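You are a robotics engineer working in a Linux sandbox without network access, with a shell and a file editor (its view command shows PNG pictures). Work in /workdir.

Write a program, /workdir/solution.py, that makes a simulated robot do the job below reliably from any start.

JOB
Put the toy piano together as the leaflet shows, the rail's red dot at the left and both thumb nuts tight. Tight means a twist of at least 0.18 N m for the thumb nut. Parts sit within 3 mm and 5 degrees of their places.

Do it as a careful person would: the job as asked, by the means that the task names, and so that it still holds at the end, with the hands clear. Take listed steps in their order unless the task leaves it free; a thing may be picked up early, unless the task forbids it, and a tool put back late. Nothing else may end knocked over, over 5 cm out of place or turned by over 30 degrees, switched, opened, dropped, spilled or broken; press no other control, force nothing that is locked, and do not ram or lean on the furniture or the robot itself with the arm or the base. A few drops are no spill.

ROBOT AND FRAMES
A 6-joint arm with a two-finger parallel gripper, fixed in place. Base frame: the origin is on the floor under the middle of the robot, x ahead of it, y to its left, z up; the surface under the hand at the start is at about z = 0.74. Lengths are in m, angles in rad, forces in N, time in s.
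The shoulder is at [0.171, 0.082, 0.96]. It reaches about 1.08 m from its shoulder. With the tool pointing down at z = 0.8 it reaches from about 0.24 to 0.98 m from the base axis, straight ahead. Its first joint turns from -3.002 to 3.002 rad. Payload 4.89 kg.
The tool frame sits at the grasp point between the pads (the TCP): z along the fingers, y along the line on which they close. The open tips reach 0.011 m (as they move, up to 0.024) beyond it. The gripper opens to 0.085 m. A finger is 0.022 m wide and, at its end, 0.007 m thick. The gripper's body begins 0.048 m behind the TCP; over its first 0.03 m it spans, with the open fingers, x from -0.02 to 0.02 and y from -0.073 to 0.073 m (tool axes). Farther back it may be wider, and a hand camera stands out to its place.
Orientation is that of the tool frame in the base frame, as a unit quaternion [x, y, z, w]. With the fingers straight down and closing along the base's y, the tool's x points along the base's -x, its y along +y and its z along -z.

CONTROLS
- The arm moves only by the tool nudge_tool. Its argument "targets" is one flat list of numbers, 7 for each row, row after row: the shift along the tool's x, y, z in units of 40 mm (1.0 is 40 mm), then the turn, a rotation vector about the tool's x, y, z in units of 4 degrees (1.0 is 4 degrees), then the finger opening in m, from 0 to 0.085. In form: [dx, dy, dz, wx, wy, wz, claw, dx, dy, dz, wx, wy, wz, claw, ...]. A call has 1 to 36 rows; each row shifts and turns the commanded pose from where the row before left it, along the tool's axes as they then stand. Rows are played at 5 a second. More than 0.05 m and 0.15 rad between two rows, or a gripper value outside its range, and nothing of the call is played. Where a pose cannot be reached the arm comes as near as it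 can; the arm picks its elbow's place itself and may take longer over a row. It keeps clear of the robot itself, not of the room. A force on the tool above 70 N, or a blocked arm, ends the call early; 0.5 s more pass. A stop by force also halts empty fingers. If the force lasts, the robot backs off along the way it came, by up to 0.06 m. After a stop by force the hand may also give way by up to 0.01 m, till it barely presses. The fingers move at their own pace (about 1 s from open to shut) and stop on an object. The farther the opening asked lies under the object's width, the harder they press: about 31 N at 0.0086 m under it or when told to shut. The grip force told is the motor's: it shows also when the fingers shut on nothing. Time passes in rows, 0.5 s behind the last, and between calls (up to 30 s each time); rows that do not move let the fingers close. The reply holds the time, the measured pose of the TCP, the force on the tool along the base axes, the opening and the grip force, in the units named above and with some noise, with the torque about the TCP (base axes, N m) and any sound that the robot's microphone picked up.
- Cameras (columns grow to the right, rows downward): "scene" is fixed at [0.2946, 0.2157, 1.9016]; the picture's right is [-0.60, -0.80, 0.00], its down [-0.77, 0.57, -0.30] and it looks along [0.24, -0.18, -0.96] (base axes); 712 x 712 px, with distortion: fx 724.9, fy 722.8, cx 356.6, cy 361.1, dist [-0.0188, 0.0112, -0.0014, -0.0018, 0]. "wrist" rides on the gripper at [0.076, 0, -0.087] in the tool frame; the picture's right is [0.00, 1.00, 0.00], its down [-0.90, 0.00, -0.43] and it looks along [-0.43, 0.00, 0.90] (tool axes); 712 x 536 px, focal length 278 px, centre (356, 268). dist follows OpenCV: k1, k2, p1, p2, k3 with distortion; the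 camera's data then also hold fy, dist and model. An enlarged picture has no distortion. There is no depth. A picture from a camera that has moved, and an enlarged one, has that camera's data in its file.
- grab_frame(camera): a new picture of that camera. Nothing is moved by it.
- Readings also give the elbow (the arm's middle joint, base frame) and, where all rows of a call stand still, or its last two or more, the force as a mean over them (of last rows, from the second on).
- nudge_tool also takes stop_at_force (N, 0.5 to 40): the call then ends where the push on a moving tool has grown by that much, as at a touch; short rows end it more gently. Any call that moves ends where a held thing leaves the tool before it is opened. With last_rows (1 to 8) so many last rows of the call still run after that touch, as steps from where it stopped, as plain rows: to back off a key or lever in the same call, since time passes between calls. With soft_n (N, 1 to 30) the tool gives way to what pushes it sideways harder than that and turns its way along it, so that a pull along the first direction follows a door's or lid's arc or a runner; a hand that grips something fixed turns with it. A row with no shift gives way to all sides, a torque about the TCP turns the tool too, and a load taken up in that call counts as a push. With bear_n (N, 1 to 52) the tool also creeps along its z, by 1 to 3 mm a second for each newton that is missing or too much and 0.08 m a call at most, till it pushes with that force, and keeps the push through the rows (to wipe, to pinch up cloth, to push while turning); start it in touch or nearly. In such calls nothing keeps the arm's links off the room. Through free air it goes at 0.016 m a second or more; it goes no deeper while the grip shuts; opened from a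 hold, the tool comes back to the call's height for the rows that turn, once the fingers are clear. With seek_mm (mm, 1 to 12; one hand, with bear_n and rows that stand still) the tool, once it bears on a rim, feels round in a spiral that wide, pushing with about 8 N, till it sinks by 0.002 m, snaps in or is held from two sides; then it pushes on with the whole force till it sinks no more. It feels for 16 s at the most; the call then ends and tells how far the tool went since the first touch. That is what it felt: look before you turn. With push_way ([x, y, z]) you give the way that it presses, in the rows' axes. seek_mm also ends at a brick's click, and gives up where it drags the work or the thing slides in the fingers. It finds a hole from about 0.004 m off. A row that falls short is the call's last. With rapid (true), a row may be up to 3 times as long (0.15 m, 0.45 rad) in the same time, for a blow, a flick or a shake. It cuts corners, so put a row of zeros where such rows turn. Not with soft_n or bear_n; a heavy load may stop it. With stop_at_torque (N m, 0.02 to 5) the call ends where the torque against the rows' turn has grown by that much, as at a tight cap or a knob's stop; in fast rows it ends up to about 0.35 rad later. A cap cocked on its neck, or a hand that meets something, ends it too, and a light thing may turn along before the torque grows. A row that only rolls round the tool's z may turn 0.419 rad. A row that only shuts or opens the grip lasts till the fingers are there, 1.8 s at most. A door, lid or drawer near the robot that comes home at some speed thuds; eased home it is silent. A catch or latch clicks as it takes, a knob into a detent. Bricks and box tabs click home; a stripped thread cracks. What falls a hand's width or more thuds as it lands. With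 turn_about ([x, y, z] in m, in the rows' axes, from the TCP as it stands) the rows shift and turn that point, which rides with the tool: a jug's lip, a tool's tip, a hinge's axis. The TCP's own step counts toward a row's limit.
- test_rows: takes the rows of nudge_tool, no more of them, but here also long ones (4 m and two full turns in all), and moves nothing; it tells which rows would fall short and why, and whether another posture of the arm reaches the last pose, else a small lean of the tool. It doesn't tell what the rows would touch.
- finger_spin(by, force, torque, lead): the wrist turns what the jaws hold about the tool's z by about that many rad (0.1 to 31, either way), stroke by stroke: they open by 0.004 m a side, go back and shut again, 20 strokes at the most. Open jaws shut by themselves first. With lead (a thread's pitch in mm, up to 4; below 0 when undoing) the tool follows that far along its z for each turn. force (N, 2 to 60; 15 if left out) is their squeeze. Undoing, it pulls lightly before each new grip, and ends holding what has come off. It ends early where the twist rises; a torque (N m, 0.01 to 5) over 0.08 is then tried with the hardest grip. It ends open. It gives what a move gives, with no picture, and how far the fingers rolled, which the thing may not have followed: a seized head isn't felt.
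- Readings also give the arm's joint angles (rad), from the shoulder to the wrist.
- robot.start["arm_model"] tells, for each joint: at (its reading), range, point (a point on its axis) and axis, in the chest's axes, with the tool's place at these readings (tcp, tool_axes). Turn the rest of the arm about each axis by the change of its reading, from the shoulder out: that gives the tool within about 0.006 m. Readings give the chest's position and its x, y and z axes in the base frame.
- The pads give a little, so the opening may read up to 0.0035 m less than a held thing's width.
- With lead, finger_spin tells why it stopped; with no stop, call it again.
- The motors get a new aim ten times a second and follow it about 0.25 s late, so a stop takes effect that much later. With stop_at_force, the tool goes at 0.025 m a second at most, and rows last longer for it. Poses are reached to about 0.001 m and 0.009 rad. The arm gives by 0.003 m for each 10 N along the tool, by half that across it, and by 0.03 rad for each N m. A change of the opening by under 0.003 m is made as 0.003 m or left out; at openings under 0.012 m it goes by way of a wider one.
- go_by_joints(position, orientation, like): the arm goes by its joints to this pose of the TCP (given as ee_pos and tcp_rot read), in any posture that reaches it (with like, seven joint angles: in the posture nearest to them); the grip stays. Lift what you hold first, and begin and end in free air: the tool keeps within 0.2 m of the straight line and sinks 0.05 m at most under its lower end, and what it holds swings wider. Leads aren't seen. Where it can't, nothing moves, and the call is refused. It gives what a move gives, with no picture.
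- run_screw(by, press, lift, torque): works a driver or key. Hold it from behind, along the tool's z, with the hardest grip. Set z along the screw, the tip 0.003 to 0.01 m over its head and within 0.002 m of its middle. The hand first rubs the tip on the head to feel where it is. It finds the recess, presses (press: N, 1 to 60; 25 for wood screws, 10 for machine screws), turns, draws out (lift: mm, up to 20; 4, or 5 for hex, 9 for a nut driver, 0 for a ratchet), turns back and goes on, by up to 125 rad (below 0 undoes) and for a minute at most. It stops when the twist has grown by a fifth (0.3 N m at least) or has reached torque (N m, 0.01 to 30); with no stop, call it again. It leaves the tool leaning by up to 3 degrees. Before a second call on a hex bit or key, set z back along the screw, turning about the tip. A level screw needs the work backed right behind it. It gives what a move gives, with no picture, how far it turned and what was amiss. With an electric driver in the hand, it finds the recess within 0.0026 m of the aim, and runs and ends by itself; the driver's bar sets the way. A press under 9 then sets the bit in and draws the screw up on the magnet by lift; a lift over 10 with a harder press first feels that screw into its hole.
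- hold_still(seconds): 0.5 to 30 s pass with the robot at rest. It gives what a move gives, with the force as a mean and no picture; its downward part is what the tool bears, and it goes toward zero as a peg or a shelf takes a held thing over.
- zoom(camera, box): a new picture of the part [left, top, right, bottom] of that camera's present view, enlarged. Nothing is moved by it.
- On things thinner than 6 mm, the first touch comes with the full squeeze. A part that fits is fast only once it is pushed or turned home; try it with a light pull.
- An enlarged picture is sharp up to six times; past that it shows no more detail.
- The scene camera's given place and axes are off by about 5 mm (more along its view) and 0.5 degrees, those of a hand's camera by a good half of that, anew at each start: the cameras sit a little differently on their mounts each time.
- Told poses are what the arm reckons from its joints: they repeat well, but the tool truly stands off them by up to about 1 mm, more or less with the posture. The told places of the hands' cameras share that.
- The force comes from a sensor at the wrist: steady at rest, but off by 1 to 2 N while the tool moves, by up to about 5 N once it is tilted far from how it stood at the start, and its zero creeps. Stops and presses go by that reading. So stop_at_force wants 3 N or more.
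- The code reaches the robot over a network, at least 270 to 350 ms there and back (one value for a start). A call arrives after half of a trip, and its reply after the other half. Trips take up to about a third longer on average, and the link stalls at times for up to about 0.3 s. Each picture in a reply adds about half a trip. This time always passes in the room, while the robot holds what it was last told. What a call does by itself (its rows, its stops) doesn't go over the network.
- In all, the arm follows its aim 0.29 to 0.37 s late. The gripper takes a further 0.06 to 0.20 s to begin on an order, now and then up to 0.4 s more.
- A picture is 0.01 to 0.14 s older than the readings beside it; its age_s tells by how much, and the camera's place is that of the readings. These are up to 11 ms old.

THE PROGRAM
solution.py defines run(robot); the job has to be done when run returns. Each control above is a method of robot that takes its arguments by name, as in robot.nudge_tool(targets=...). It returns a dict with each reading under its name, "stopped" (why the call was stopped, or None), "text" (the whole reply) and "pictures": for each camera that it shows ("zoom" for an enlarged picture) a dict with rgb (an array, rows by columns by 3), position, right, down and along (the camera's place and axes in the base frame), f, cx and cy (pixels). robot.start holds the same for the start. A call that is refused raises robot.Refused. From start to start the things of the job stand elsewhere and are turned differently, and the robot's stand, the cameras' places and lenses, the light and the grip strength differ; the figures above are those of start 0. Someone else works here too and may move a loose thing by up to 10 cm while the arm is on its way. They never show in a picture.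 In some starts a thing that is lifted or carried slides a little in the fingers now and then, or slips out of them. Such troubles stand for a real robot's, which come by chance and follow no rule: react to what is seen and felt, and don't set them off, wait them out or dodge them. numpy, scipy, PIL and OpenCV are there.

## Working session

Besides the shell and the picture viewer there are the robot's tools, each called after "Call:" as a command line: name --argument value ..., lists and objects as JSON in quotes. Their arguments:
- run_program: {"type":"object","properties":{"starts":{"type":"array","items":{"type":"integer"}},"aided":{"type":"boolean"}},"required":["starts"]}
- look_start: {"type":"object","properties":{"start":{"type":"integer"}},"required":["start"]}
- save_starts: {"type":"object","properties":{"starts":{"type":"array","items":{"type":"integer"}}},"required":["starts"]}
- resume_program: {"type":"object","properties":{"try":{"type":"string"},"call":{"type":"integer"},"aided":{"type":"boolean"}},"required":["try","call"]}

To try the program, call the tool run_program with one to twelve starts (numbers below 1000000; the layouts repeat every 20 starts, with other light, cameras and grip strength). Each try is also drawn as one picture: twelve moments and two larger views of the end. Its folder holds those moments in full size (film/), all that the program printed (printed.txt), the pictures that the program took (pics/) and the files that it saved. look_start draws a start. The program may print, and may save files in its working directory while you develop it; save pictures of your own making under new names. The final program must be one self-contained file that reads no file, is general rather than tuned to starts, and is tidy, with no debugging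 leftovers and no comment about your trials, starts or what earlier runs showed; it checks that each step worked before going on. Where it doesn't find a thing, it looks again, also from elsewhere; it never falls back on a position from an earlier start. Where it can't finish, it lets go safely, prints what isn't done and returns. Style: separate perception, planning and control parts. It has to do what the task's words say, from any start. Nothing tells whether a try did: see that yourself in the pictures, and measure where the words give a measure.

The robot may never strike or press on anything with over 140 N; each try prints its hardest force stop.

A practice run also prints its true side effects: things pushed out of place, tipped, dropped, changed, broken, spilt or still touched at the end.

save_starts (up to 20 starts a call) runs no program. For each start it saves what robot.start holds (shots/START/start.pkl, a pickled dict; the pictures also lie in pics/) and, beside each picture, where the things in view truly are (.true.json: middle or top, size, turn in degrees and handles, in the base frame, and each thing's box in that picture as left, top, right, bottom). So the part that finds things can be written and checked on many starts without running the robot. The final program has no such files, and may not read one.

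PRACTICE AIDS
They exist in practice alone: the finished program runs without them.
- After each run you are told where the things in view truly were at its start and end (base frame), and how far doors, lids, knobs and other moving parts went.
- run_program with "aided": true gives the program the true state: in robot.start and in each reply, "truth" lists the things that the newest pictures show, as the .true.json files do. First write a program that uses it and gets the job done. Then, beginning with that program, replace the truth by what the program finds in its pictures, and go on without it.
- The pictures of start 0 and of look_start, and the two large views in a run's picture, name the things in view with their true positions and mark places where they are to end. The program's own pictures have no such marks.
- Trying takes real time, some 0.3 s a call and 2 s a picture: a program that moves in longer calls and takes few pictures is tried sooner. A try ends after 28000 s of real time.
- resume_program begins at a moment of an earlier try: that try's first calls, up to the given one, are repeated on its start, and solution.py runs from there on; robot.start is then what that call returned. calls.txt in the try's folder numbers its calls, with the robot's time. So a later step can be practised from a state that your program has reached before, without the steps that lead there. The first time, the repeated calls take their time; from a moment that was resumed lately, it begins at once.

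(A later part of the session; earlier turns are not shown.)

Call:
run_program --starts '[100,101,102,103,104,105,106,107,108,109]' --aided true

```text
start 100: the program ran to its end; ended at 50 s after 33 calls; force stops 0; side effects: none; picture: runs/007_start100/film.png
truly, at the start (base frame, m): toy piano case middle [0.629, 0.025, 0.819], turned -90.0 degrees; right-notched piano key middle [0.565, -0.194, 0.757], turned -88.0 degrees; twin-notched piano key middle [0.563, 0.19, 0.757], turned -92.0 degrees; left-notched piano key middle [0.562, 0.348, 0.757], turned -88.0 degrees; right-notched piano key middle [0.563, 0.243, 0.757], turned -92.0 degrees; twin-notched piano key middle [0.566, -0.3, 0.757], turned -88.0 degrees; twin-notched piano key middle [0.562, 0.296, 0.757], turned -92.0 degrees; left-notched piano key middle [0.565, -0.141, 0.757], turned -88.0 degrees; plain piano key middle [0.565, -0.246, 0.757], turned -92.0 degrees; sharp piano key middle [0.395, 0.413, 0.754], turned 124.0 degrees; sharp piano key middle [0.588, 0.41, 0.763], turned 94.0 degrees; sharp piano key middle [0.562, 0.471, 0.763], turned -89.0 degrees; sharp piano key middle [0.389, -0.266, 0.754], turned -145.0 degrees; sharp piano key middle [0.531, -0.4, 0.763], turned -77.0 degrees; key rail middle [0.689, -0.303, 0.756], turned -84.0 degrees; music rest middle [0.678, 0.265, 0.787], turned -90.0 degrees
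truly, at the end (base frame, m): toy piano case middle [0.629, 0.025, 0.819], turned -90.0 degrees; right-notched piano key middle [0.565, -0.194, 0.757], turned -88.0 degrees; twin-notched piano key middle [0.563, 0.19, 0.757], turned -92.0 degrees; left-notched piano key middle [0.562, 0.348, 0.757], turned -88.0 degrees; right-notched piano key middle [0.563, 0.243, 0.757], turned -92.0 degrees; twin-notched piano key middle [0.566, -0.3, 0.757], turned -88.0 degrees; twin-notched piano key middle [0.562, 0.296, 0.757], turned -92.0 degrees; left-notched piano key middle [0.565, -0.141, 0.757], turned -88.0 degrees; plain piano key middle [0.565, -0.246, 0.757], turned -92.0 degrees; sharp piano key middle [0.395, 0.413, 0.754], turned 124.0 degrees; sharp piano key middle [0.588, 0.41, 0.763], turned 94.0 degrees; sharp piano key middle [0.562, 0.471, 0.763], turned -89.0 degrees; sharp piano key middle [0.389, -0.266, 0.754], turned -145.0 degrees; sharp piano key middle [0.531, -0.4, 0.763], turned -77.0 degrees; key rail middle [0.689, -0.303, 0.756], turned -84.0 degrees; music rest middle [0.678, 0.265, 0.787], turned -90.0 degrees

start 101: the program ran to its end; ended at 54 s after 33 calls; force stops 0; side effects: none; picture: runs/007_start101/film.png
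truly, at the start (base frame, m): toy piano case middle [0.498, -0.526, 0.819], turned -135.0 degrees; right-notched piano key middle [0.299, -0.618, 0.757], turned 63.0 degrees; twin-notched piano key middle [0.569, -0.363, 0.757], turned -137.0 degrees; left-notched piano key middle [0.681, -0.251, 0.757], turned -133.0 degrees; right-notched piano key middle [0.607, -0.325, 0.757], turned -137.0 degrees; twin-notched piano key middle [0.113, -0.564, 0.748], turned -62.0 degrees; twin-notched piano key middle [0.644, -0.288, 0.757], turned -137.0 degrees; left-notched piano key middle [0.344, -0.585, 0.757], turned 45.0 degrees; plain piano key middle [0.261, -0.671, 0.757], turned -137.0 degrees; sharp piano key middle [0.758, -0.199, 0.763], turned -125.0 degrees; sharp piano key middle [0.584, -0.164, 0.754], turned -18.0 degrees; sharp piano key middle [0.659, -0.08, 0.754], turned 148.0 degrees; sharp piano key middle [0.237, -0.734, 0.763], turned -13.0 degrees; sharp piano key middle [0.169, -0.815, 0.763], turned 49.0 degrees; key rail middle [0.333, -0.756, 0.756], turned -135.0 degrees; music rest middle [0.703, -0.391, 0.787], turned -135.0 degrees
truly, at the end (base frame, m): toy piano case middle [0.498, -0.526, 0.819], turned -135.0 degrees; right-notched piano key middle [0.299, -0.618, 0.757], turned 63.0 degrees; twin-notched piano key middle [0.569, -0.363, 0.757], turned -137.0 degrees; left-notched piano key middle [0.681, -0.251, 0.757], turned -133.0 degrees; right-notched piano key middle [0.607, -0.325, 0.757], turned -137.0 degrees; twin-notched piano key middle [0.113, -0.564, 0.748], turned -62.0 degrees; twin-notched piano key middle [0.644, -0.288, 0.757], turned -137.0 degrees; left-notched piano key middle [0.344, -0.585, 0.757],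 turned 45.0 degrees; plain piano key middle [0.261, -0.671, 0.757], turned -137.0 degrees; sharp piano key middle [0.758, -0.199, 0.763], turned -125.0 degrees; sharp piano key middle [0.584, -0.164, 0.754], turned -18.0 degrees; sharp piano key middle [0.659, -0.08, 0.754], turned 148.0 degrees; sharp piano key middle [0.237, -0.734, 0.763], turned -13.0 degrees; sharp piano key middle [0.169, -0.815, 0.763], turned 49.0 degrees; key rail middle [0.333, -0.756, 0.756], turned -135.0 degrees; music rest middle [0.703, -0.391, 0.787], turned -135.0 degrees
off [-0.  -1.2 -2.6  0.5 -0.3 -0. ] None

start 102: the program ran to its end; ended at 51 s after 33 calls; force stops 0; side effects: none; picture: runs/007_start102/film.png
truly, at the start (base frame, m): toy piano case middle [0.462, -0.491, 0.819], turned -135.0 degrees; right-notched piano key middle [0.262, -0.599, 0.757], turned -133.0 degrees; twin-notched piano key middle [0.534, -0.328, 0.757], turned -137.0 degrees; left-notched piano key middle [0.645, -0.216, 0.757], turned -133.0 degrees; right-notched piano key middle [0.571, -0.29, 0.757], turned -137.0 degrees; twin-notched piano key middle [0.174, -0.713, 0.757], turned -60.0 degrees; twin-notched piano key middle [0.609, -0.253, 0.757], turned -137.0 degrees; left-notched piano key middle [0.299, -0.562, 0.757], turned -133.0 degrees; plain piano key middle [0.225, -0.636, 0.757], turned -137.0 degrees; sharp piano key middle [0.651, -0.148, 0.763], turned 41.0 degrees; sharp piano key middle [0.75, -0.192, 0.763], turned -61.0 degrees; sharp piano key middle [0.548, -0.112, 0.754], turned 175.0 degrees; sharp piano key middle [0.099, -0.571, 0.754], turned 157.0 degrees; sharp piano key middle [0.101, -0.683, 0.763], turned 177.0 degrees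; key rail middle [0.297, -0.721, 0.756], turned -135.0 degrees; music rest middle [0.668, -0.356, 0.787], turned -135.0 degrees
truly, at the end (base frame, m): toy piano case middle [0.462, -0.491, 0.819], turned -135.0 degrees; right-notched piano key middle [0.262, -0.599, 0.757], turned -133.0 degrees; twin-notched piano key middle [0.534, -0.328, 0.757], turned -137.0 degrees; left-notched piano key middle [0.645, -0.216, 0.757], turned -133.0 degrees; right-notched piano key middle [0.571, -0.29, 0.757], turned -137.0 degrees; twin-notched piano key middle [0.174, -0.713, 0.757], turned -60.0 degrees; twin-notched piano key middle [0.609, -0.253, 0.757], turned -137.0 degrees; left-notched piano key middle [0.299, -0.562, 0.757], turned -133.0 degrees; plain piano key middle [0.225, -0.636, 0.757], turned -137.0 degrees; sharp piano key middle [0.651, -0.148, 0.763], turned 41.0 degrees; sharp piano key middle [0.75, -0.192, 0.763], turned -61.0 degrees; sharp piano key middle [0.548, -0.112, 0.754], turned 175.0 degrees; sharp piano key middle [0.099, -0.571, 0.754], turned 157.0 degrees; sharp piano key middle [0.101, -0.683, 0.763], turned 177.0 degrees; key rail middle [0.297, -0.721, 0.756], turned -135.0 degrees; music rest middle [0.668, -0.356, 0.787], turned -135.0 degrees

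start 103: the program ran to its end; ended at 52 s after 33 calls; force stops 0; side effects: none; picture: runs/007_start103/film.png
truly, at the start (base frame, m): toy piano case middle [0.624, 0.08, 0.819], turned -90.0 degrees; right-notched piano key middle [0.559, -0.138, 0.757], turned -88.0 degrees; twin-notched piano key middle [0.496, 0.238, 0.758], turned -85.0 degrees; left-notched piano key middle [0.559, 0.404, 0.757], turned -88.0 degrees; right-notched piano key middle [0.559, 0.299, 0.757], turned -92.0 degrees; twin-notched piano key middle [0.559, -0.244, 0.757], turned -88.0 degrees; twin-notched piano key middle [0.559, 0.352, 0.757], turned -92.0 degrees; left-notched piano key middle [0.559, -0.085, 0.757], turned -88.0 degrees; plain piano key middle [0.487, -0.342, 0.757], turned -97.0 degrees; sharp piano key middle [0.415, 0.507, 0.754], turned -161.0 degrees; sharp piano key middle [0.642, 0.539, 0.763], turned 44.0 degrees; sharp piano key middle [0.597, 0.469, 0.763], turned 117.0 degrees; sharp piano key middle [0.376, -0.197, 0.754], turned -175.0 degrees; sharp piano key middle [0.582, -0.362, 0.763], turned 164.0 degrees; key rail middle [0.67, -0.2, 0.756], turned -90.0 degrees; music rest middle [0.674, 0.32, 0.787], turned -90.0 degrees
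truly, at the end (base frame, m): toy piano case middle [0.624, 0.08, 0.819], turned -90.0 degrees; right-notched piano key middle [0.559, -0.138, 0.757], turned -88.0 degrees; twin-notched piano key middle [0.496, 0.238, 0.758], turned -85.0 degrees; left-notched piano key middle [0.559, 0.404, 0.757], turned -88.0 degrees; right-notched piano key middle [0.559, 0.299, 0.757], turned -92.0 degrees; twin-notched piano key middle [0.559, -0.244, 0.757], turned -88.0 degrees; twin-notched piano key middle [0.559, 0.352, 0.757], turned -92.0 degrees; left-notched piano key middle [0.559, -0.085, 0.757], turned -88.0 degrees; plain piano key middle [0.487, -0.342, 0.757], turned -97.0 degrees; sharp piano key middle [0.415, 0.507, 0.754], turned -161.0 degrees; sharp piano key middle [0.642, 0.539, 0.763], turned 44.0 degrees; sharp piano key middle [0.597, 0.469, 0.763], turned 117.0 degrees; sharp piano key middle [0.376, -0.197, 0.754], turned -175.0 degrees; sharp piano key middle [0.582, -0.362, 0.763], turned 164.0 degrees; key rail middle [0.67, -0.2, 0.756], turned -90.0 degrees; music rest middle [0.674, 0.32, 0.787], turned -90.0 degrees

start 104: the program ran to its end; ended at 52 s after 33 calls; force stops 0; side effects: none; picture: runs/007_start104/film.png
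truly, at the start (base frame, m): toy piano case middle [0.533, -0.491, 0.819], turned -135.0 degrees; right-notched piano key middle [0.333, -0.599, 0.757], turned -133.0 degrees; twin-notched piano key middle [0.604, -0.327, 0.757], turned -137.0 degrees; left-notched piano key middle [0.555, -0.157, 0.748], turned 104.0 degrees; right-notched piano key middle [0.642, -0.29, 0.757], turned -137.0 degrees; twin-notched piano key middle [0.258, -0.674, 0.757], turned -133.0 degrees; twin-notched piano key middle [0.679, -0.252, 0.757], turned -137.0 degrees; left-notched piano key middle [0.37, -0.562, 0.757], turned -133.0 degrees; plain piano key middle [0.296, -0.636, 0.757], turned -137.0 degrees; sharp piano key middle [0.853, -0.189, 0.763], turned 173.0 degrees; sharp piano key middle [0.775, -0.157, 0.763], turned -136.0 degrees; sharp piano key middle [0.643, -0.089, 0.754], turned -63.0 degrees; sharp piano key middle [0.177, -0.548, 0.754], turned 107.0 degrees; sharp piano key middle [0.142, -0.685, 0.762], turned 38.0 degrees; key rail middle [0.355, -0.737, 0.756], turned 34.0 degrees; music rest middle [0.738, -0.356, 0.787], turned -135.0 degrees
truly, at the end (base frame, m): toy piano case middle [0.533, -0.491, 0.819], turned -135.0 degrees; right-notched piano key middle [0.333, -0.599, 0.757], turned -133.0 degrees; twin-notched piano key middle [0.604, -0.327, 0.757], turned -137.0 degrees; left-notched piano key middle [0.555, -0.157, 0.748], turned 104.0 degrees; right-notched piano key middle [0.642, -0.29, 0.757], turned -137.0 degrees; twin-notched piano key middle [0.258, -0.674, 0.757], turned -133.0 degrees; twin-notched piano key middle [0.679, -0.252, 0.757], turned -137.0 degrees; left-notched piano key middle [0.37, -0.562, 0.757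], turned -133.0 degrees; plain piano key middle [0.296, -0.636, 0.757], turned -137.0 degrees; sharp piano key middle [0.853, -0.189, 0.763], turned 173.0 degrees; sharp piano key middle [0.775, -0.157, 0.763], turned -136.0 degrees; sharp piano key middle [0.643, -0.089, 0.754], turned -63.0 degrees; sharp piano key middle [0.177, -0.548, 0.754], turned 107.0 degrees; sharp piano key middle [0.142, -0.685, 0.762], turned 38.0 degrees; key rail middle [0.355, -0.737, 0.756], turned 34.0 degrees; music rest middle [0.738, -0.356, 0.787], turned -135.0 degrees

start 105: the program ran to its end; ended at 54 s after 33 calls; force stops 0; side effects: none; picture: runs/007_start105/film.png
truly, at the start (base frame, m): toy piano case middle [0.629, 0.08, 0.819], turned -90.0 degrees; right-notched piano key middle [0.534, -0.144, 0.757], turned -102.0 degrees; twin-notched piano key middle [0.563, 0.245, 0.757], turned -92.0 degrees; left-notched piano key middle [0.537, 0.39, 0.757], turned -90.0 degrees; right-notched piano key middle [0.562, 0.298, 0.757], turned -92.0 degrees; twin-notched piano key middle [0.566, -0.245, 0.757], turned -88.0 degrees; twin-notched piano key middle [0.562, 0.351, 0.757], turned -92.0 degrees; left-notched piano key middle [0.565, -0.086, 0.757], turned -88.0 degrees; plain piano key middle [0.545, -0.368, 0.757], turned 0.0 degrees; sharp piano key middle [0.448, 0.477, 0.754], turned -83.0 degrees; sharp piano key middle [0.616, 0.467, 0.763], turned -1.0 degrees; sharp piano key middle [0.547, 0.498, 0.763], turned -20.0 degrees; sharp piano key middle [0.399, -0.269, 0.754], turned 151.0 degrees; sharp piano key middle [0.601, -0.358, 0.763], turned 157.0 degrees; key rail middle [0.705, -0.233, 0.756], turned -74.0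 degrees; music rest middle [0.677, 0.32, 0.787], turned -90.0 degrees
truly, at the end (base frame, m): toy piano case middle [0.629, 0.08, 0.819], turned -90.0 degrees; right-notched piano key middle [0.534, -0.144, 0.757], turned -102.0 degrees; twin-notched piano key middle [0.563, 0.245, 0.757], turned -92.0 degrees; left-notched piano key middle [0.537, 0.39, 0.757], turned -90.0 degrees; right-notched piano key middle [0.562, 0.298, 0.757], turned -92.0 degrees; twin-notched piano key middle [0.566, -0.245, 0.757], turned -88.0 degrees; twin-notched piano key middle [0.562, 0.351, 0.757], turned -92.0 degrees; left-notched piano key middle [0.565, -0.086, 0.757], turned -88.0 degrees; plain piano key middle [0.545, -0.368, 0.757], turned 0.0 degrees; sharp piano key middle [0.448, 0.477, 0.754], turned -83.0 degrees; sharp piano key middle [0.616, 0.467, 0.763], turned -1.0 degrees; sharp piano key middle [0.547, 0.498, 0.763], turned -20.0 degrees; sharp piano key middle [0.399, -0.269, 0.754], turned 151.0 degrees; sharp piano key middle [0.601, -0.358, 0.763], turned 157.0 degrees; key rail middle [0.705, -0.233, 0.756], turned -74.0 degrees; music rest middle [0.677, 0.32, 0.787], turned -90.0 degrees

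start 106: the program ran to its end; ended at 54 s after 33 calls; force stops 0; side effects: none; picture: runs/007_start106/film.png
truly, at the start (base frame, m): toy piano case middle [0.427, -0.526, 0.819], turned -135.0 degrees; right-notched piano key middle [0.227, -0.635, 0.757], turned -133.0 degrees; twin-notched piano key middle [0.498, -0.363, 0.757], turned -137.0 degrees; left-notched piano key middle [0.61, -0.251, 0.757], turned -133.0 degrees; right-notched piano key middle [0.536, -0.325, 0.757], turned -137.0 degrees; twin-notched piano key middle [0.152, -0.71, 0.757], turned -133.0 degrees; twin-notched piano key middle [0.573, -0.288, 0.757], turned -137.0 degrees; left-notched piano key middle [0.264, -0.597, 0.757], turned -133.0 degrees; plain piano key middle [0.029, -0.757, 0.757], turned 46.0 degrees; sharp piano key middle [0.642, -0.22, 0.763], turned -134.0 degrees; sharp piano key middle [0.495, -0.151, 0.754], turned -167.0 degrees; sharp piano key middle [0.712, -0.223, 0.763], turned 11.0 degrees; sharp piano key middle [0.008, -0.595, 0.754], turned 3.0 degrees; sharp piano key middle [0.125, -0.606, 0.759], turned 37.0 degrees; key rail middle [0.262, -0.756, 0.756], turned -135.0 degrees; music rest middle [0.632, -0.391, 0.787], turned -135.0 degrees
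truly, at the end (base frame, m): toy piano case middle [0.427, -0.526, 0.819], turned -135.0 degrees; right-notched piano key middle [0.227, -0.635, 0.757], turned -133.0 degrees; twin-notched piano key middle [0.498, -0.363, 0.757], turned -137.0 degrees; left-notched piano key middle [0.61, -0.251, 0.757], turned -133.0 degrees; right-notched piano key middle [0.536, -0.325, 0.757], turned -137.0 degrees; twin-notched piano key middle [0.152, -0.71, 0.757], turned -133.0 degrees; twin-notched piano key middle [0.573, -0.288, 0.757], turned -137.0 degrees; left-notched piano key middle [0.264, -0.597, 0.757], turned -133.0 degrees; plain piano key middle [0.029, -0.757, 0.757], turned 46.0 degrees; sharp piano key middle [0.642, -0.22, 0.763], turned -134.0 degrees; sharp piano key middle [0.495, -0.151, 0.754], turned -167.0 degrees; sharp piano key middle [0.712, -0.223, 0.763], turned 11.0 degrees; sharp piano key middle [0.008, -0.595, 0.754], turned 3.0 degrees; sharp piano key middle [0.125, -0.606, 0.759], turned 37.0 degrees; key rail middle [0.262, -0.756, 0.756], turned -135.0 degrees; music rest middle [0.632, -0.391, 0.787], turned -135.0 degrees

start 107: the program ran to its end; ended at 52 s after 33 calls; force stops 0; side effects: none; picture: runs/007_start107/film.png
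truly, at the start (base frame, m): toy piano case middle [0.604, -0.491, 0.819], turned -135.0 degrees; right-notched piano key middle [0.369, -0.543, 0.757], turned 51.0 degrees; twin-notched piano key middle [0.675, -0.328, 0.757], turned -137.0 degrees; left-notched piano key middle [0.787, -0.216, 0.757], turned -133.0 degrees; right-notched piano key middle [0.712, -0.29, 0.757], turned -137.0 degrees; twin-notched piano key middle [0.328, -0.674, 0.757], turned -133.0 degrees; twin-notched piano key middle [0.688, -0.194, 0.755], turned -126.0 degrees; left-notched piano key middle [0.292, -0.797, 0.757], turned 116.0 degrees; plain piano key middle [0.367, -0.636, 0.757], turned -137.0 degrees; sharp piano key middle [0.818, -0.185, 0.763], turned -134.0 degrees; sharp piano key middle [0.786, -0.101, 0.745], turned -56.0 degrees; sharp piano key middle [0.917, -0.183, 0.763], turned 121.0 degrees; sharp piano key middle [0.252, -0.524, 0.754], turned -28.0 degrees; sharp piano key middle [0.216, -0.698, 0.763], turned -15.0 degrees; key rail middle [0.45, -0.75, 0.756], turned -141.0 degrees; music rest middle [0.809, -0.356, 0.787], turned -135.0 degrees
truly, at the end (base frame, m): toy piano case middle [0.604, -0.491, 0.819], turned -135.0 degrees; right-notched piano key middle [0.369, -0.543, 0.757], turned 51.0 degrees; twin-notched piano key middle [0.675, -0.328, 0.757], turned -137.0 degrees; left-notched piano key middle [0.787, -0.216, 0.757], turned -133.0 degrees; right-notched piano key middle [0.712, -0.29, 0.757], turned -137.0 degrees; twin-notched piano key middle [0.328, -0.674, 0.757], turned -133.0 degrees; twin-notched piano key middle [0.688, -0.194, 0.755], turned -126.0 degrees; left-notched piano key middle [0.292, -0.797, 0.757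], turned 116.0 degrees; plain piano key middle [0.367, -0.636, 0.757], turned -137.0 degrees; sharp piano key middle [0.818, -0.185, 0.763], turned -134.0 degrees; sharp piano key middle [0.786, -0.101, 0.745], turned -56.0 degrees; sharp piano key middle [0.917, -0.183, 0.763], turned 121.0 degrees; sharp piano key middle [0.252, -0.524, 0.754], turned -28.0 degrees; sharp piano key middle [0.216, -0.698, 0.763], turned -15.0 degrees; key rail middle [0.45, -0.75, 0.756], turned -141.0 degrees; music rest middle [0.809, -0.356, 0.787], turned -135.0 degrees

start 108: the program ran to its end; ended at 55 s after 33 calls; force stops 0; side effects: none; picture: runs/007_start108/film.png
truly, at the start (base frame, m): toy piano case middle [0.463, -0.561, 0.819], turned -135.0 degrees; right-notched piano key middle [0.332, -0.466, 0.75], turned 40.0 degrees; twin-notched piano key middle [0.52, -0.406, 0.757], turned -138.0 degrees; left-notched piano key middle [0.643, -0.283, 0.757], turned 36.0 degrees; right-notched piano key middle [0.655, -0.4, 0.757], turned 134.0 degrees; twin-notched piano key middle [0.187, -0.745, 0.757], turned -133.0 degrees; twin-notched piano key middle [0.609, -0.323, 0.757], turned -137.0 degrees; left-notched piano key middle [0.3, -0.628, 0.757], turned 37.0 degrees; plain piano key middle [0.226, -0.707, 0.757], turned -137.0 degrees; sharp piano key middle [0.729, -0.317, 0.763], turned -49.0 degrees; sharp piano key middle [0.704, -0.228, 0.763], turned -136.0 degrees; sharp piano key middle [0.781, -0.2, 0.745], turned 68.0 degrees; sharp piano key middle [0.158, -0.832, 0.763], turned 170.0 degrees; sharp piano key middle [0.068, -0.758, 0.762], turned 28.0 degrees; key rail middle [0.26, -0.866, 0.756], turned -127.0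 degrees; music rest middle [0.668, -0.427, 0.787], turned -135.0 degrees
truly, at the end (base frame, m): toy piano case middle [0.463, -0.561, 0.819], turned -135.0 degrees; right-notched piano key middle [0.332, -0.466, 0.75], turned 40.0 degrees; twin-notched piano key middle [0.52, -0.406, 0.757], turned -138.0 degrees; left-notched piano key middle [0.643, -0.283, 0.757], turned 36.0 degrees; right-notched piano key middle [0.655, -0.4, 0.757], turned 134.0 degrees; twin-notched piano key middle [0.187, -0.745, 0.757], turned -133.0 degrees; twin-notched piano key middle [0.609, -0.323, 0.757], turned -137.0 degrees; left-notched piano key middle [0.3, -0.628, 0.757], turned 37.0 degrees; plain piano key middle [0.226, -0.707, 0.757], turned -137.0 degrees; sharp piano key middle [0.729, -0.317, 0.763], turned -49.0 degrees; sharp piano key middle [0.704, -0.228, 0.763], turned -136.0 degrees; sharp piano key middle [0.781, -0.2, 0.745], turned 68.0 degrees; sharp piano key middle [0.158, -0.832, 0.763], turned 170.0 degrees; sharp piano key middle [0.068, -0.758, 0.762], turned 28.0 degrees; key rail middle [0.26, -0.866, 0.756], turned -127.0 degrees; music rest middle [0.668, -0.427, 0.787], turned -135.0 degrees

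start 109: the program ran to its end; ended at 52 s after 33 calls; force stops 0; side effects: none; picture: runs/007_start109/film.png
truly, at the start (base frame, m): toy piano case middle [0.498, -0.526, 0.819], turned -135.0 degrees; right-notched piano key middle [0.298, -0.635, 0.757], turned -133.0 degrees; twin-notched piano key middle [0.569, -0.363, 0.757], turned -137.0 degrees; left-notched piano key middle [0.681, -0.251, 0.757], turned -133.0 degrees; right-notched piano key middle [0.607, -0.325, 0.757], turned -137.0 degrees; twin-notched piano key middle [0.167, -0.826, 0.757], turned -132.0 degrees; twin-notched piano key middle [0.656, -0.295, 0.757], turned -138.0 degrees; left-notched piano key middle [0.301, -0.56, 0.757], turned -145.0 degrees; plain piano key middle [0.261, -0.671, 0.757], turned -137.0 degrees; sharp piano key middle [0.688, -0.207, 0.763], turned -141.0 degrees; sharp piano key middle [0.549, -0.198, 0.754], turned -84.0 degrees; sharp piano key middle [0.768, -0.164, 0.763], turned -134.0 degrees; sharp piano key middle [0.248, -0.735, 0.763], turned 43.0 degrees; sharp piano key middle [0.116, -0.582, 0.754], turned -38.0 degrees; key rail middle [0.333, -0.756, 0.756], turned -135.0 degrees; music rest middle [0.703, -0.391, 0.787], turned -135.0 degrees
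truly, at the end (base frame, m): toy piano case middle [0.498, -0.526, 0.819], turned -135.0 degrees; right-notched piano key middle [0.298, -0.635, 0.757], turned -133.0 degrees; twin-notched piano key middle [0.569, -0.363, 0.757], turned -137.0 degrees; left-notched piano key middle [0.681, -0.251, 0.757], turned -133.0 degrees; right-notched piano key middle [0.607, -0.325, 0.757], turned -137.0 degrees; twin-notched piano key middle [0.167, -0.826, 0.757], turned -132.0 degrees; twin-notched piano key middle [0.656, -0.295, 0.757], turned -138.0 degrees; left-notched piano key middle [0.301, -0.56, 0.757], turned -145.0 degrees; plain piano key middle [0.261, -0.671, 0.757], turned -137.0 degrees; sharp piano key middle [0.688, -0.207, 0.763], turned -141.0 degrees; sharp piano key middle [0.549, -0.198, 0.754], turned -84.0 degrees; sharp piano key middle [0.768, -0.164, 0.763], turned -134.0 degrees; sharp piano key middle [0.248, -0.735, 0.763], turned 43.0 degrees; sharp piano key middle [0.116, -0.582, 0.754], turned -38.0 degrees; key rail middle [0.333, -0.756, 0.756], turned -135.0 degrees; music rest middle [0.703, -0.391, 0.787], turned -135.0 degrees
```

```bash
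cd /workdir; ls; ls dev dev/src; cat dev/build.sh; cat dev/src/a_geometry.py dev/src/b_models.py
```

```text
dev
pics
runs
shots
solution.py
start0
dev:
ba.py
basic.py
build.sh
calib.py
collect.py
mont.py
pics.py
src

dev/src:
a_geometry.py
b_models.py
d_planning.py
e_control.py
#!/bin/bash
# build.sh [extra files...] : concatenates sources into solution.py
cd /workdir/dev
cat src/[a-e]_*.py "$@" > ../solution.py
python3 -c "import ast;ast.parse(open('/workdir/solution.py').read())"
import functools
import itertools

import cv2
import numpy as np
from scipy.spatial import ConvexHull
from scipy.spatial.transform import Rotation

# =============================================================================
# Geometry. Lengths are in mm, angles in degrees, poses are 4 x 4 matrices.
# =============================================================================

X, Y, Z = np.eye(3)


def pose(position=(0, 0, 0), axes=None):
    matrix = np.eye(4)
    matrix[:3, 3] = position
    if axes is not None:
        matrix[:3, :3] = axes
    return matrix


def shift(x=0.0, y=0.0, z=0.0):
    return pose((x, y, z))


def turn(axis, degrees):
    return pose(axes=Rotation.from_rotvec(np.radians(degrees) * np.asarray(axis, float)).as_matrix())


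def inverse(matrix):
    return pose(-matrix[:3, :3].T @ matrix[:3, 3], matrix[:3, :3].T)


def carry(matrix, points):
    return np.asarray(points, float) @ matrix[:3, :3].T + matrix[:3, 3]


def step(vector):
    """The pose for a shift (first three numbers) and a rotation vector (last three)."""
    return pose(vector[:3], Rotation.from_rotvec(np.radians(vector[3:])).as_matrix())


def difference(start, end):
    """The step that leads from one pose to another, in the axes of the first."""
    relative = inverse(start) @ end
    return np.r_[relative[:3, 3], np.degrees(Rotation.from_matrix(relative[:3, :3]).as_rotvec())]


def nearest_rotation(matrix):
    left, _, right = np.linalg.svd(matrix)
    return left @ right


def unit(vector):
    return vector / np.linalg.norm(vector, axis=-1, keepdims=True)


def heading(vector):
    return np.degrees(np.arctan2(vector[1], vector[0]))


def wrapped(degrees):
    return (degrees + 180) % 360 - 180


def box(xs, ys, zs):
    return np.array(list(itertools.product(xs, ys, zs)), float)


def prism(outline, ends, axis):
    """Corners of a flat outline drawn out along one axis (0, 1 or 2)."""
    return np.array([np.insert(np.array(point, float), axis, end) for end in ends for point in outline])


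def ring(x, y, radius, sides=16):
    angles = 2 * np.pi * (np.arange(sides) + 0.5) / sides
    return np.c_[x + radius * np.cos(angles), y + radius * np.sin(angles)]


class Solid:
    """The convex hull of some corners."""

    def __init__(self, corners):
        hull = ConvexHull(corners)
        self.corners, planes = hull.points[hull.vertices], hull.equations
        self.planes = planes[np.unique(planes.round(4) + 0.0, axis=0, return_index=True)[1]]

    def distance(self, points):
        """Negative inside; outside, at most the true distance."""
        return (points @ self.planes[:, :3].T + self.planes[:, 3]).max(axis=-1)

    def edges(self):
        """Two corner numbers and two face normals for each edge."""
        on_face = np.abs(self.corners @ self.planes[:, :3].T + self.planes[:, 3]) < 1e-4
        for a, b in itertools.combinations(range(len(self.planes)), 2):
            shared = np.flatnonzero(on_face[:, a] & on_face[:, b])
            if len(shared) == 2:
                yield shared[0], shared[1], self.planes[a, :3], self.planes[b, :3]

    def hides(self, eye, points, margin):
        """Whether the sight lines from the eye to the points pass through the solid, grown by margin."""
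        at_eye = self.planes[:, :3] @ eye + self.planes[:, 3] - margin
        slope = (points - eye) @ self.planes[:, :3].T
        slope[np.abs(slope) < 1e-9] = 1e-9
        crossing = -at_eye / slope
        enters = np.where(slope < 0, crossing, 0).max(axis=1)
        leaves = np.where(slope > 0, crossing, 1).min(axis=1)
        return np.maximum(enters, 0) < np.minimum(leaves, 1)


class Shape:
    """Convex solids with points along their visible edges and along outlines drawn on their faces."""

    def __init__(self, solids, marks=(), spacing=2.5):
        self.solids = [Solid(corners) for corners in solids]
        self.corners = np.vstack([solid.corners for solid in self.solids])
        self.low, self.high = self.corners.min(axis=0), self.corners.max(axis=0)
        self.middle = (self.low + self.high) / 2
        self.radius = np.linalg.norm(self.high - self.low) / 2
        lines = [(solid.corners[i], solid.corners[j], first, second)
                 for solid in self.solids for i, j, first, second in solid.edges()]
        for outline, normal in marks:
            lines += [(a, b, normal, normal) for a, b in zip(outline, np.roll(outline, 1, axis=0))]
        rows = []
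        for a, b, first, second in lines:
            count = max(1, round(np.linalg.norm(b - a) / spacing))
            rows += [(a + (b - a) * (k + 0.5) / count, unit(b - a), first, second) for k in range(count)]
        points, along, first, second = np.array(rows).transpose(1, 0, 2)
        free = np.ones(len(points), bool)
        for face, other in ((first, second), (second, first)):
            inward = np.cross(face, along)
            inward *= -np.sign((inward * other).sum(axis=1, keepdims=True).round(6))
            free &= self.distance(points + 0.1 * face + 0.2 * inward) > 0
        self.points, self.along, self.normals = points, along, np.stack([first, second], 1)
        self.keep(free)

    def keep(self, chosen):
        self.points, self.along, self.normals = self.points[chosen], self.along[chosen], self.normals[chosen]

    def distance(self, points):
        return np.min([solid.distance(points) for solid in self.solids], axis=0)

    def hides(self, eye, points, margin):
        hidden = np.zeros(len(points), bool)
        sight = unit(points - eye)
        near = np.linalg.norm(np.cross(sight, self.middle - eye), axis=1) < self.radius + abs(margin)
        if near.any():
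            hidden[near] = np.any([solid.hides(eye, points[near], margin) for solid in self.solids], axis=0)
        return hidden


# =============================================================================
# Models of the kit and of the hand.
# Kit axes: x to the player's right, y away from the player, z up.
# =============================================================================

KEY_PITCH = 23.5
PIN_ROW = 13.0        # y of the pins under the keys' tails, and of the studs
FELT_TOP = 16.0
CHEEK_TOP = 34.0
STUD_X = 107.0
STUD_TOP = 60.0
LID_TOP = 128.0
SLOT_Y = 73.8
MAT_THICKNESS = 9.0


def hole(x, y, radius, z, normal):
    return prism(ring(x, y, radius), [z], 2), normal


def white_key(left_notch, right_notch):
    """The origin is the lower end of the hole through the tail."""
    height, half, tail = 16.8, 11.1, 5.5
    if left_notch or right_notch:
        solids = [box((-half, half), (-108.1, -65.2), (0, height)),
                  box((-tail if left_notch else -half, tail if right_notch else half), (-65.2, 11.9), (0, height))]
    else:
        solids = [box((-half, half), (-108.1, 11.9), (0, height))]
    return Shape(solids, [hole(0, 0, 2.4, height, Z), hole(0, 0, 2.4, 0, -Z), hole(0, -89, 2.4, 0, -Z)])


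def sharp_key():
    sides = (-5.4, 5.4)
    raised = prism([(-63.4, 0), (-15, 0), (-15, 27.8), (-61.4, 27.8), (-63.4, 24.2)], sides, 0)
    return Shape([raised, box(sides, (-15, 11.9), (0, 16.8))],
                 [hole(0, 0, 2.5, 16.8, Z), hole(0, 0, 2.5, 0, -Z), hole(0, -51, 2.5, 0, -Z)], spacing=1.8)


def key_rail():
    holes = [hole(x, 0, 3.6, z, normal) for x in (-STUD_X, STUD_X) for z, normal in ((13.8, Z), (0, -Z))]
    dots = [hole((k - 3.5) * KEY_PITCH, 0, 9.2, 13.8, Z) for k in range(8)]
    return Shape([box((-118.9, 118.9), (-12.9, 12.9), (0, 13.8))], holes + dots)


def thumb_nut():
    """A twelve-sided knob, its flats square to x and y, on a round boss."""
    return Shape([prism(ring(0, 0, 13.05, 12), (4.5, 15.5), 2), prism(ring(0, 0, 9, 12), (0, 4.5), 2)],
                 [hole(0, 0, 3.25, 15.5, Z), hole(0, 0, 3.25, 0, -Z)], spacing=1.6)


def music_rest():
    half = [(55, 0), (55, 62.2), (40, 71.2), (15, 76.1)]
    sheet = prism([(-48, 18), (48, 18), (48, 60), (-48, 60)], [-3], 1)
    return Shape([prism(half + [(-x, z) for x, z in half], (-3, 3), 1)], [(sheet, -Y)])


def piano_case():
    inner, outer, cheek = 95.5, 118.5, 33.7
    solids = [box((-inner, inner), (26.4, 52.5), (0, cheek)),
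              box((-inner, inner), (-104, -96.8), (0, 20.8)),
              box((-inner, inner), (-96.8, 26.4), (0, FELT_TOP)),
              box((-outer, outer), (52.5, 100.9), (0, 122.7)),
              box((-122.5, 122.5), (48.2, 103.4), (122.7, 127.5))]
    for side in (-1, 1):
        wall = [(3.3, 127.5), (10.3, 127.5), (10.3, 140.1), (5.2, 140.1), (3.3, 137.2)]
        solids += [box((side * inner, side * outer), (-104, 52.5), (0, cheek)),
                   prism([(SLOT_Y + side * y, z) for y, z in wall], (-61.2, 61.2), 0),
                   box((side * 55.8, side * 61.2), (SLOT_Y - 3.3, SLOT_Y + 3.3), (127.5, 137.2))]
    shape = Shape(solids, spacing=3.0)
    shape.keep(shape.points[:, 2] > 3)
    return shape


def case_pins():
    """The rows of pins and the studs, as obstacles."""
    rows = [box((-84.3, 84.3), (y - 2, y + 2), (FELT_TOP, top)) for y, top in ((PIN_ROW, 32.3), (-76, 28.2))]
    rows.append(box((-72.5, 49), (-40, -36), (FELT_TOP, 32.3)))
    return Shape(rows + [prism(ring(x, PIN_ROW, 3.2, 8), (CHEEK_TOP, STUD_TOP), 2) for x in (-STUD_X, STUD_X)])


SHAPES = {
    "right-notched key": white_key(False, True),
    "twin-notched key": white_key(True, True),
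    "left-notched key": white_key(True, False),
    "plain key": white_key(False, False),
    "sharp key": sharp_key(),
    "rail": key_rail(),
    "thumb nut": thumb_nut(),
    "music rest": music_rest(),
    "stand": Shape([box((-61.3, 61.3), (-10.3, 10.3), (0, 11.5))]),
    "case": piano_case(),
    "pins": case_pins(),
}

FULL_OPENING = 85.0
CAMERA_MOUNT = pose((76.4, 0, -86.9), np.array([[0, -0.9023, -0.4311], [1, 0, 0], [0, -0.4311, 0.9023]]))


def tip_reach(opening):
    """How far the fingertips stand beyond the TCP."""
    return np.sqrt(57.2 ** 2 - (opening / 2 - 5.7) ** 2) - 33.2


@functools.lru_cache(maxsize=None)
def hand_shape(opening):
    """Fingers, links, palm and camera in the tool's axes, for an opening in whole mm."""
    tip, face = tip_reach(opening), opening / 2
    pivot = np.array([face + 7.8, tip - 44])
    knuckle = np.array([np.interp(opening, (0, 22, 60, 85), values)
                        for values in ((54.5, 58.2, 61.5, 60.6), (-63, -68.6, -79, -87.1))])

    def link(start, end, radius, half_width):
        return prism(np.vstack([ring(*start, radius, 8), ring(*end, radius, 8)]), (-half_width, half_width), 0)

    finger = [box((-11, 11), (face, face + 7), (tip - 38, tip)),
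              prism([(face + 7, tip - 6.5), (face + 10, tip - 6.5), (face + 13.5, tip - 11), (face + 13.5, tip - 44),
                     (face + 7, tip - 44)], (-8, 8), 0),
              link(pivot, pivot + (16.8, -6.3), 7.8, 13.5),
              link(pivot + (16.8, -6.3), knuckle, 7.8, 13.5),
              link(pivot, (13.5, -77.2), 6.8, 19.5),
              link(knuckle, (31, -84), 9, 7)]
    body = [prism([(-15, -47), (15, -47), (42, -80), (38, -100), (-38, -100), (-42, -80)], (-19.5, 19.5), 0),
            prism(ring(0, 0, 40, 12), (-100, -290), 2),
            box((-55, -30), (-22, 22), (-122, -80))]
    camera = [prism([(88, -80), (97, -106), (73, -117), (63, -91)], (-14, 14), 1),
              prism([(70, -100), (75, -113), (37, -129), (37, -113)], (-8, 8), 1)]
    return Shape(finger + [corners * (1, -1, 1) for corners in finger] + body + camera, spacing=4.0)


class Body:
    """A shape at a pose in the robot's base frame."""

    def __init__(self, kind, where, shape=None):
        self.kind, self.pose = kind, where
        self.shape = shape or SHAPES[kind]

    @property
    def middle(self):
        return carry(self.pose, self.shape.middle)

    @property
    def corners(self):
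        return carry(self.pose, self.shape.corners)

    def distance(self, points):
        return self.shape.distance(carry(inverse(self.pose), points))

    def hides(self, eye, points, margin):
        back = inverse(self.pose)
        return self.shape.hides(carry(back, eye), carry(back, points), margin)


def hand_at(tool, opening):
    return Body("hand", tool, hand_shape(round(opening)))
```

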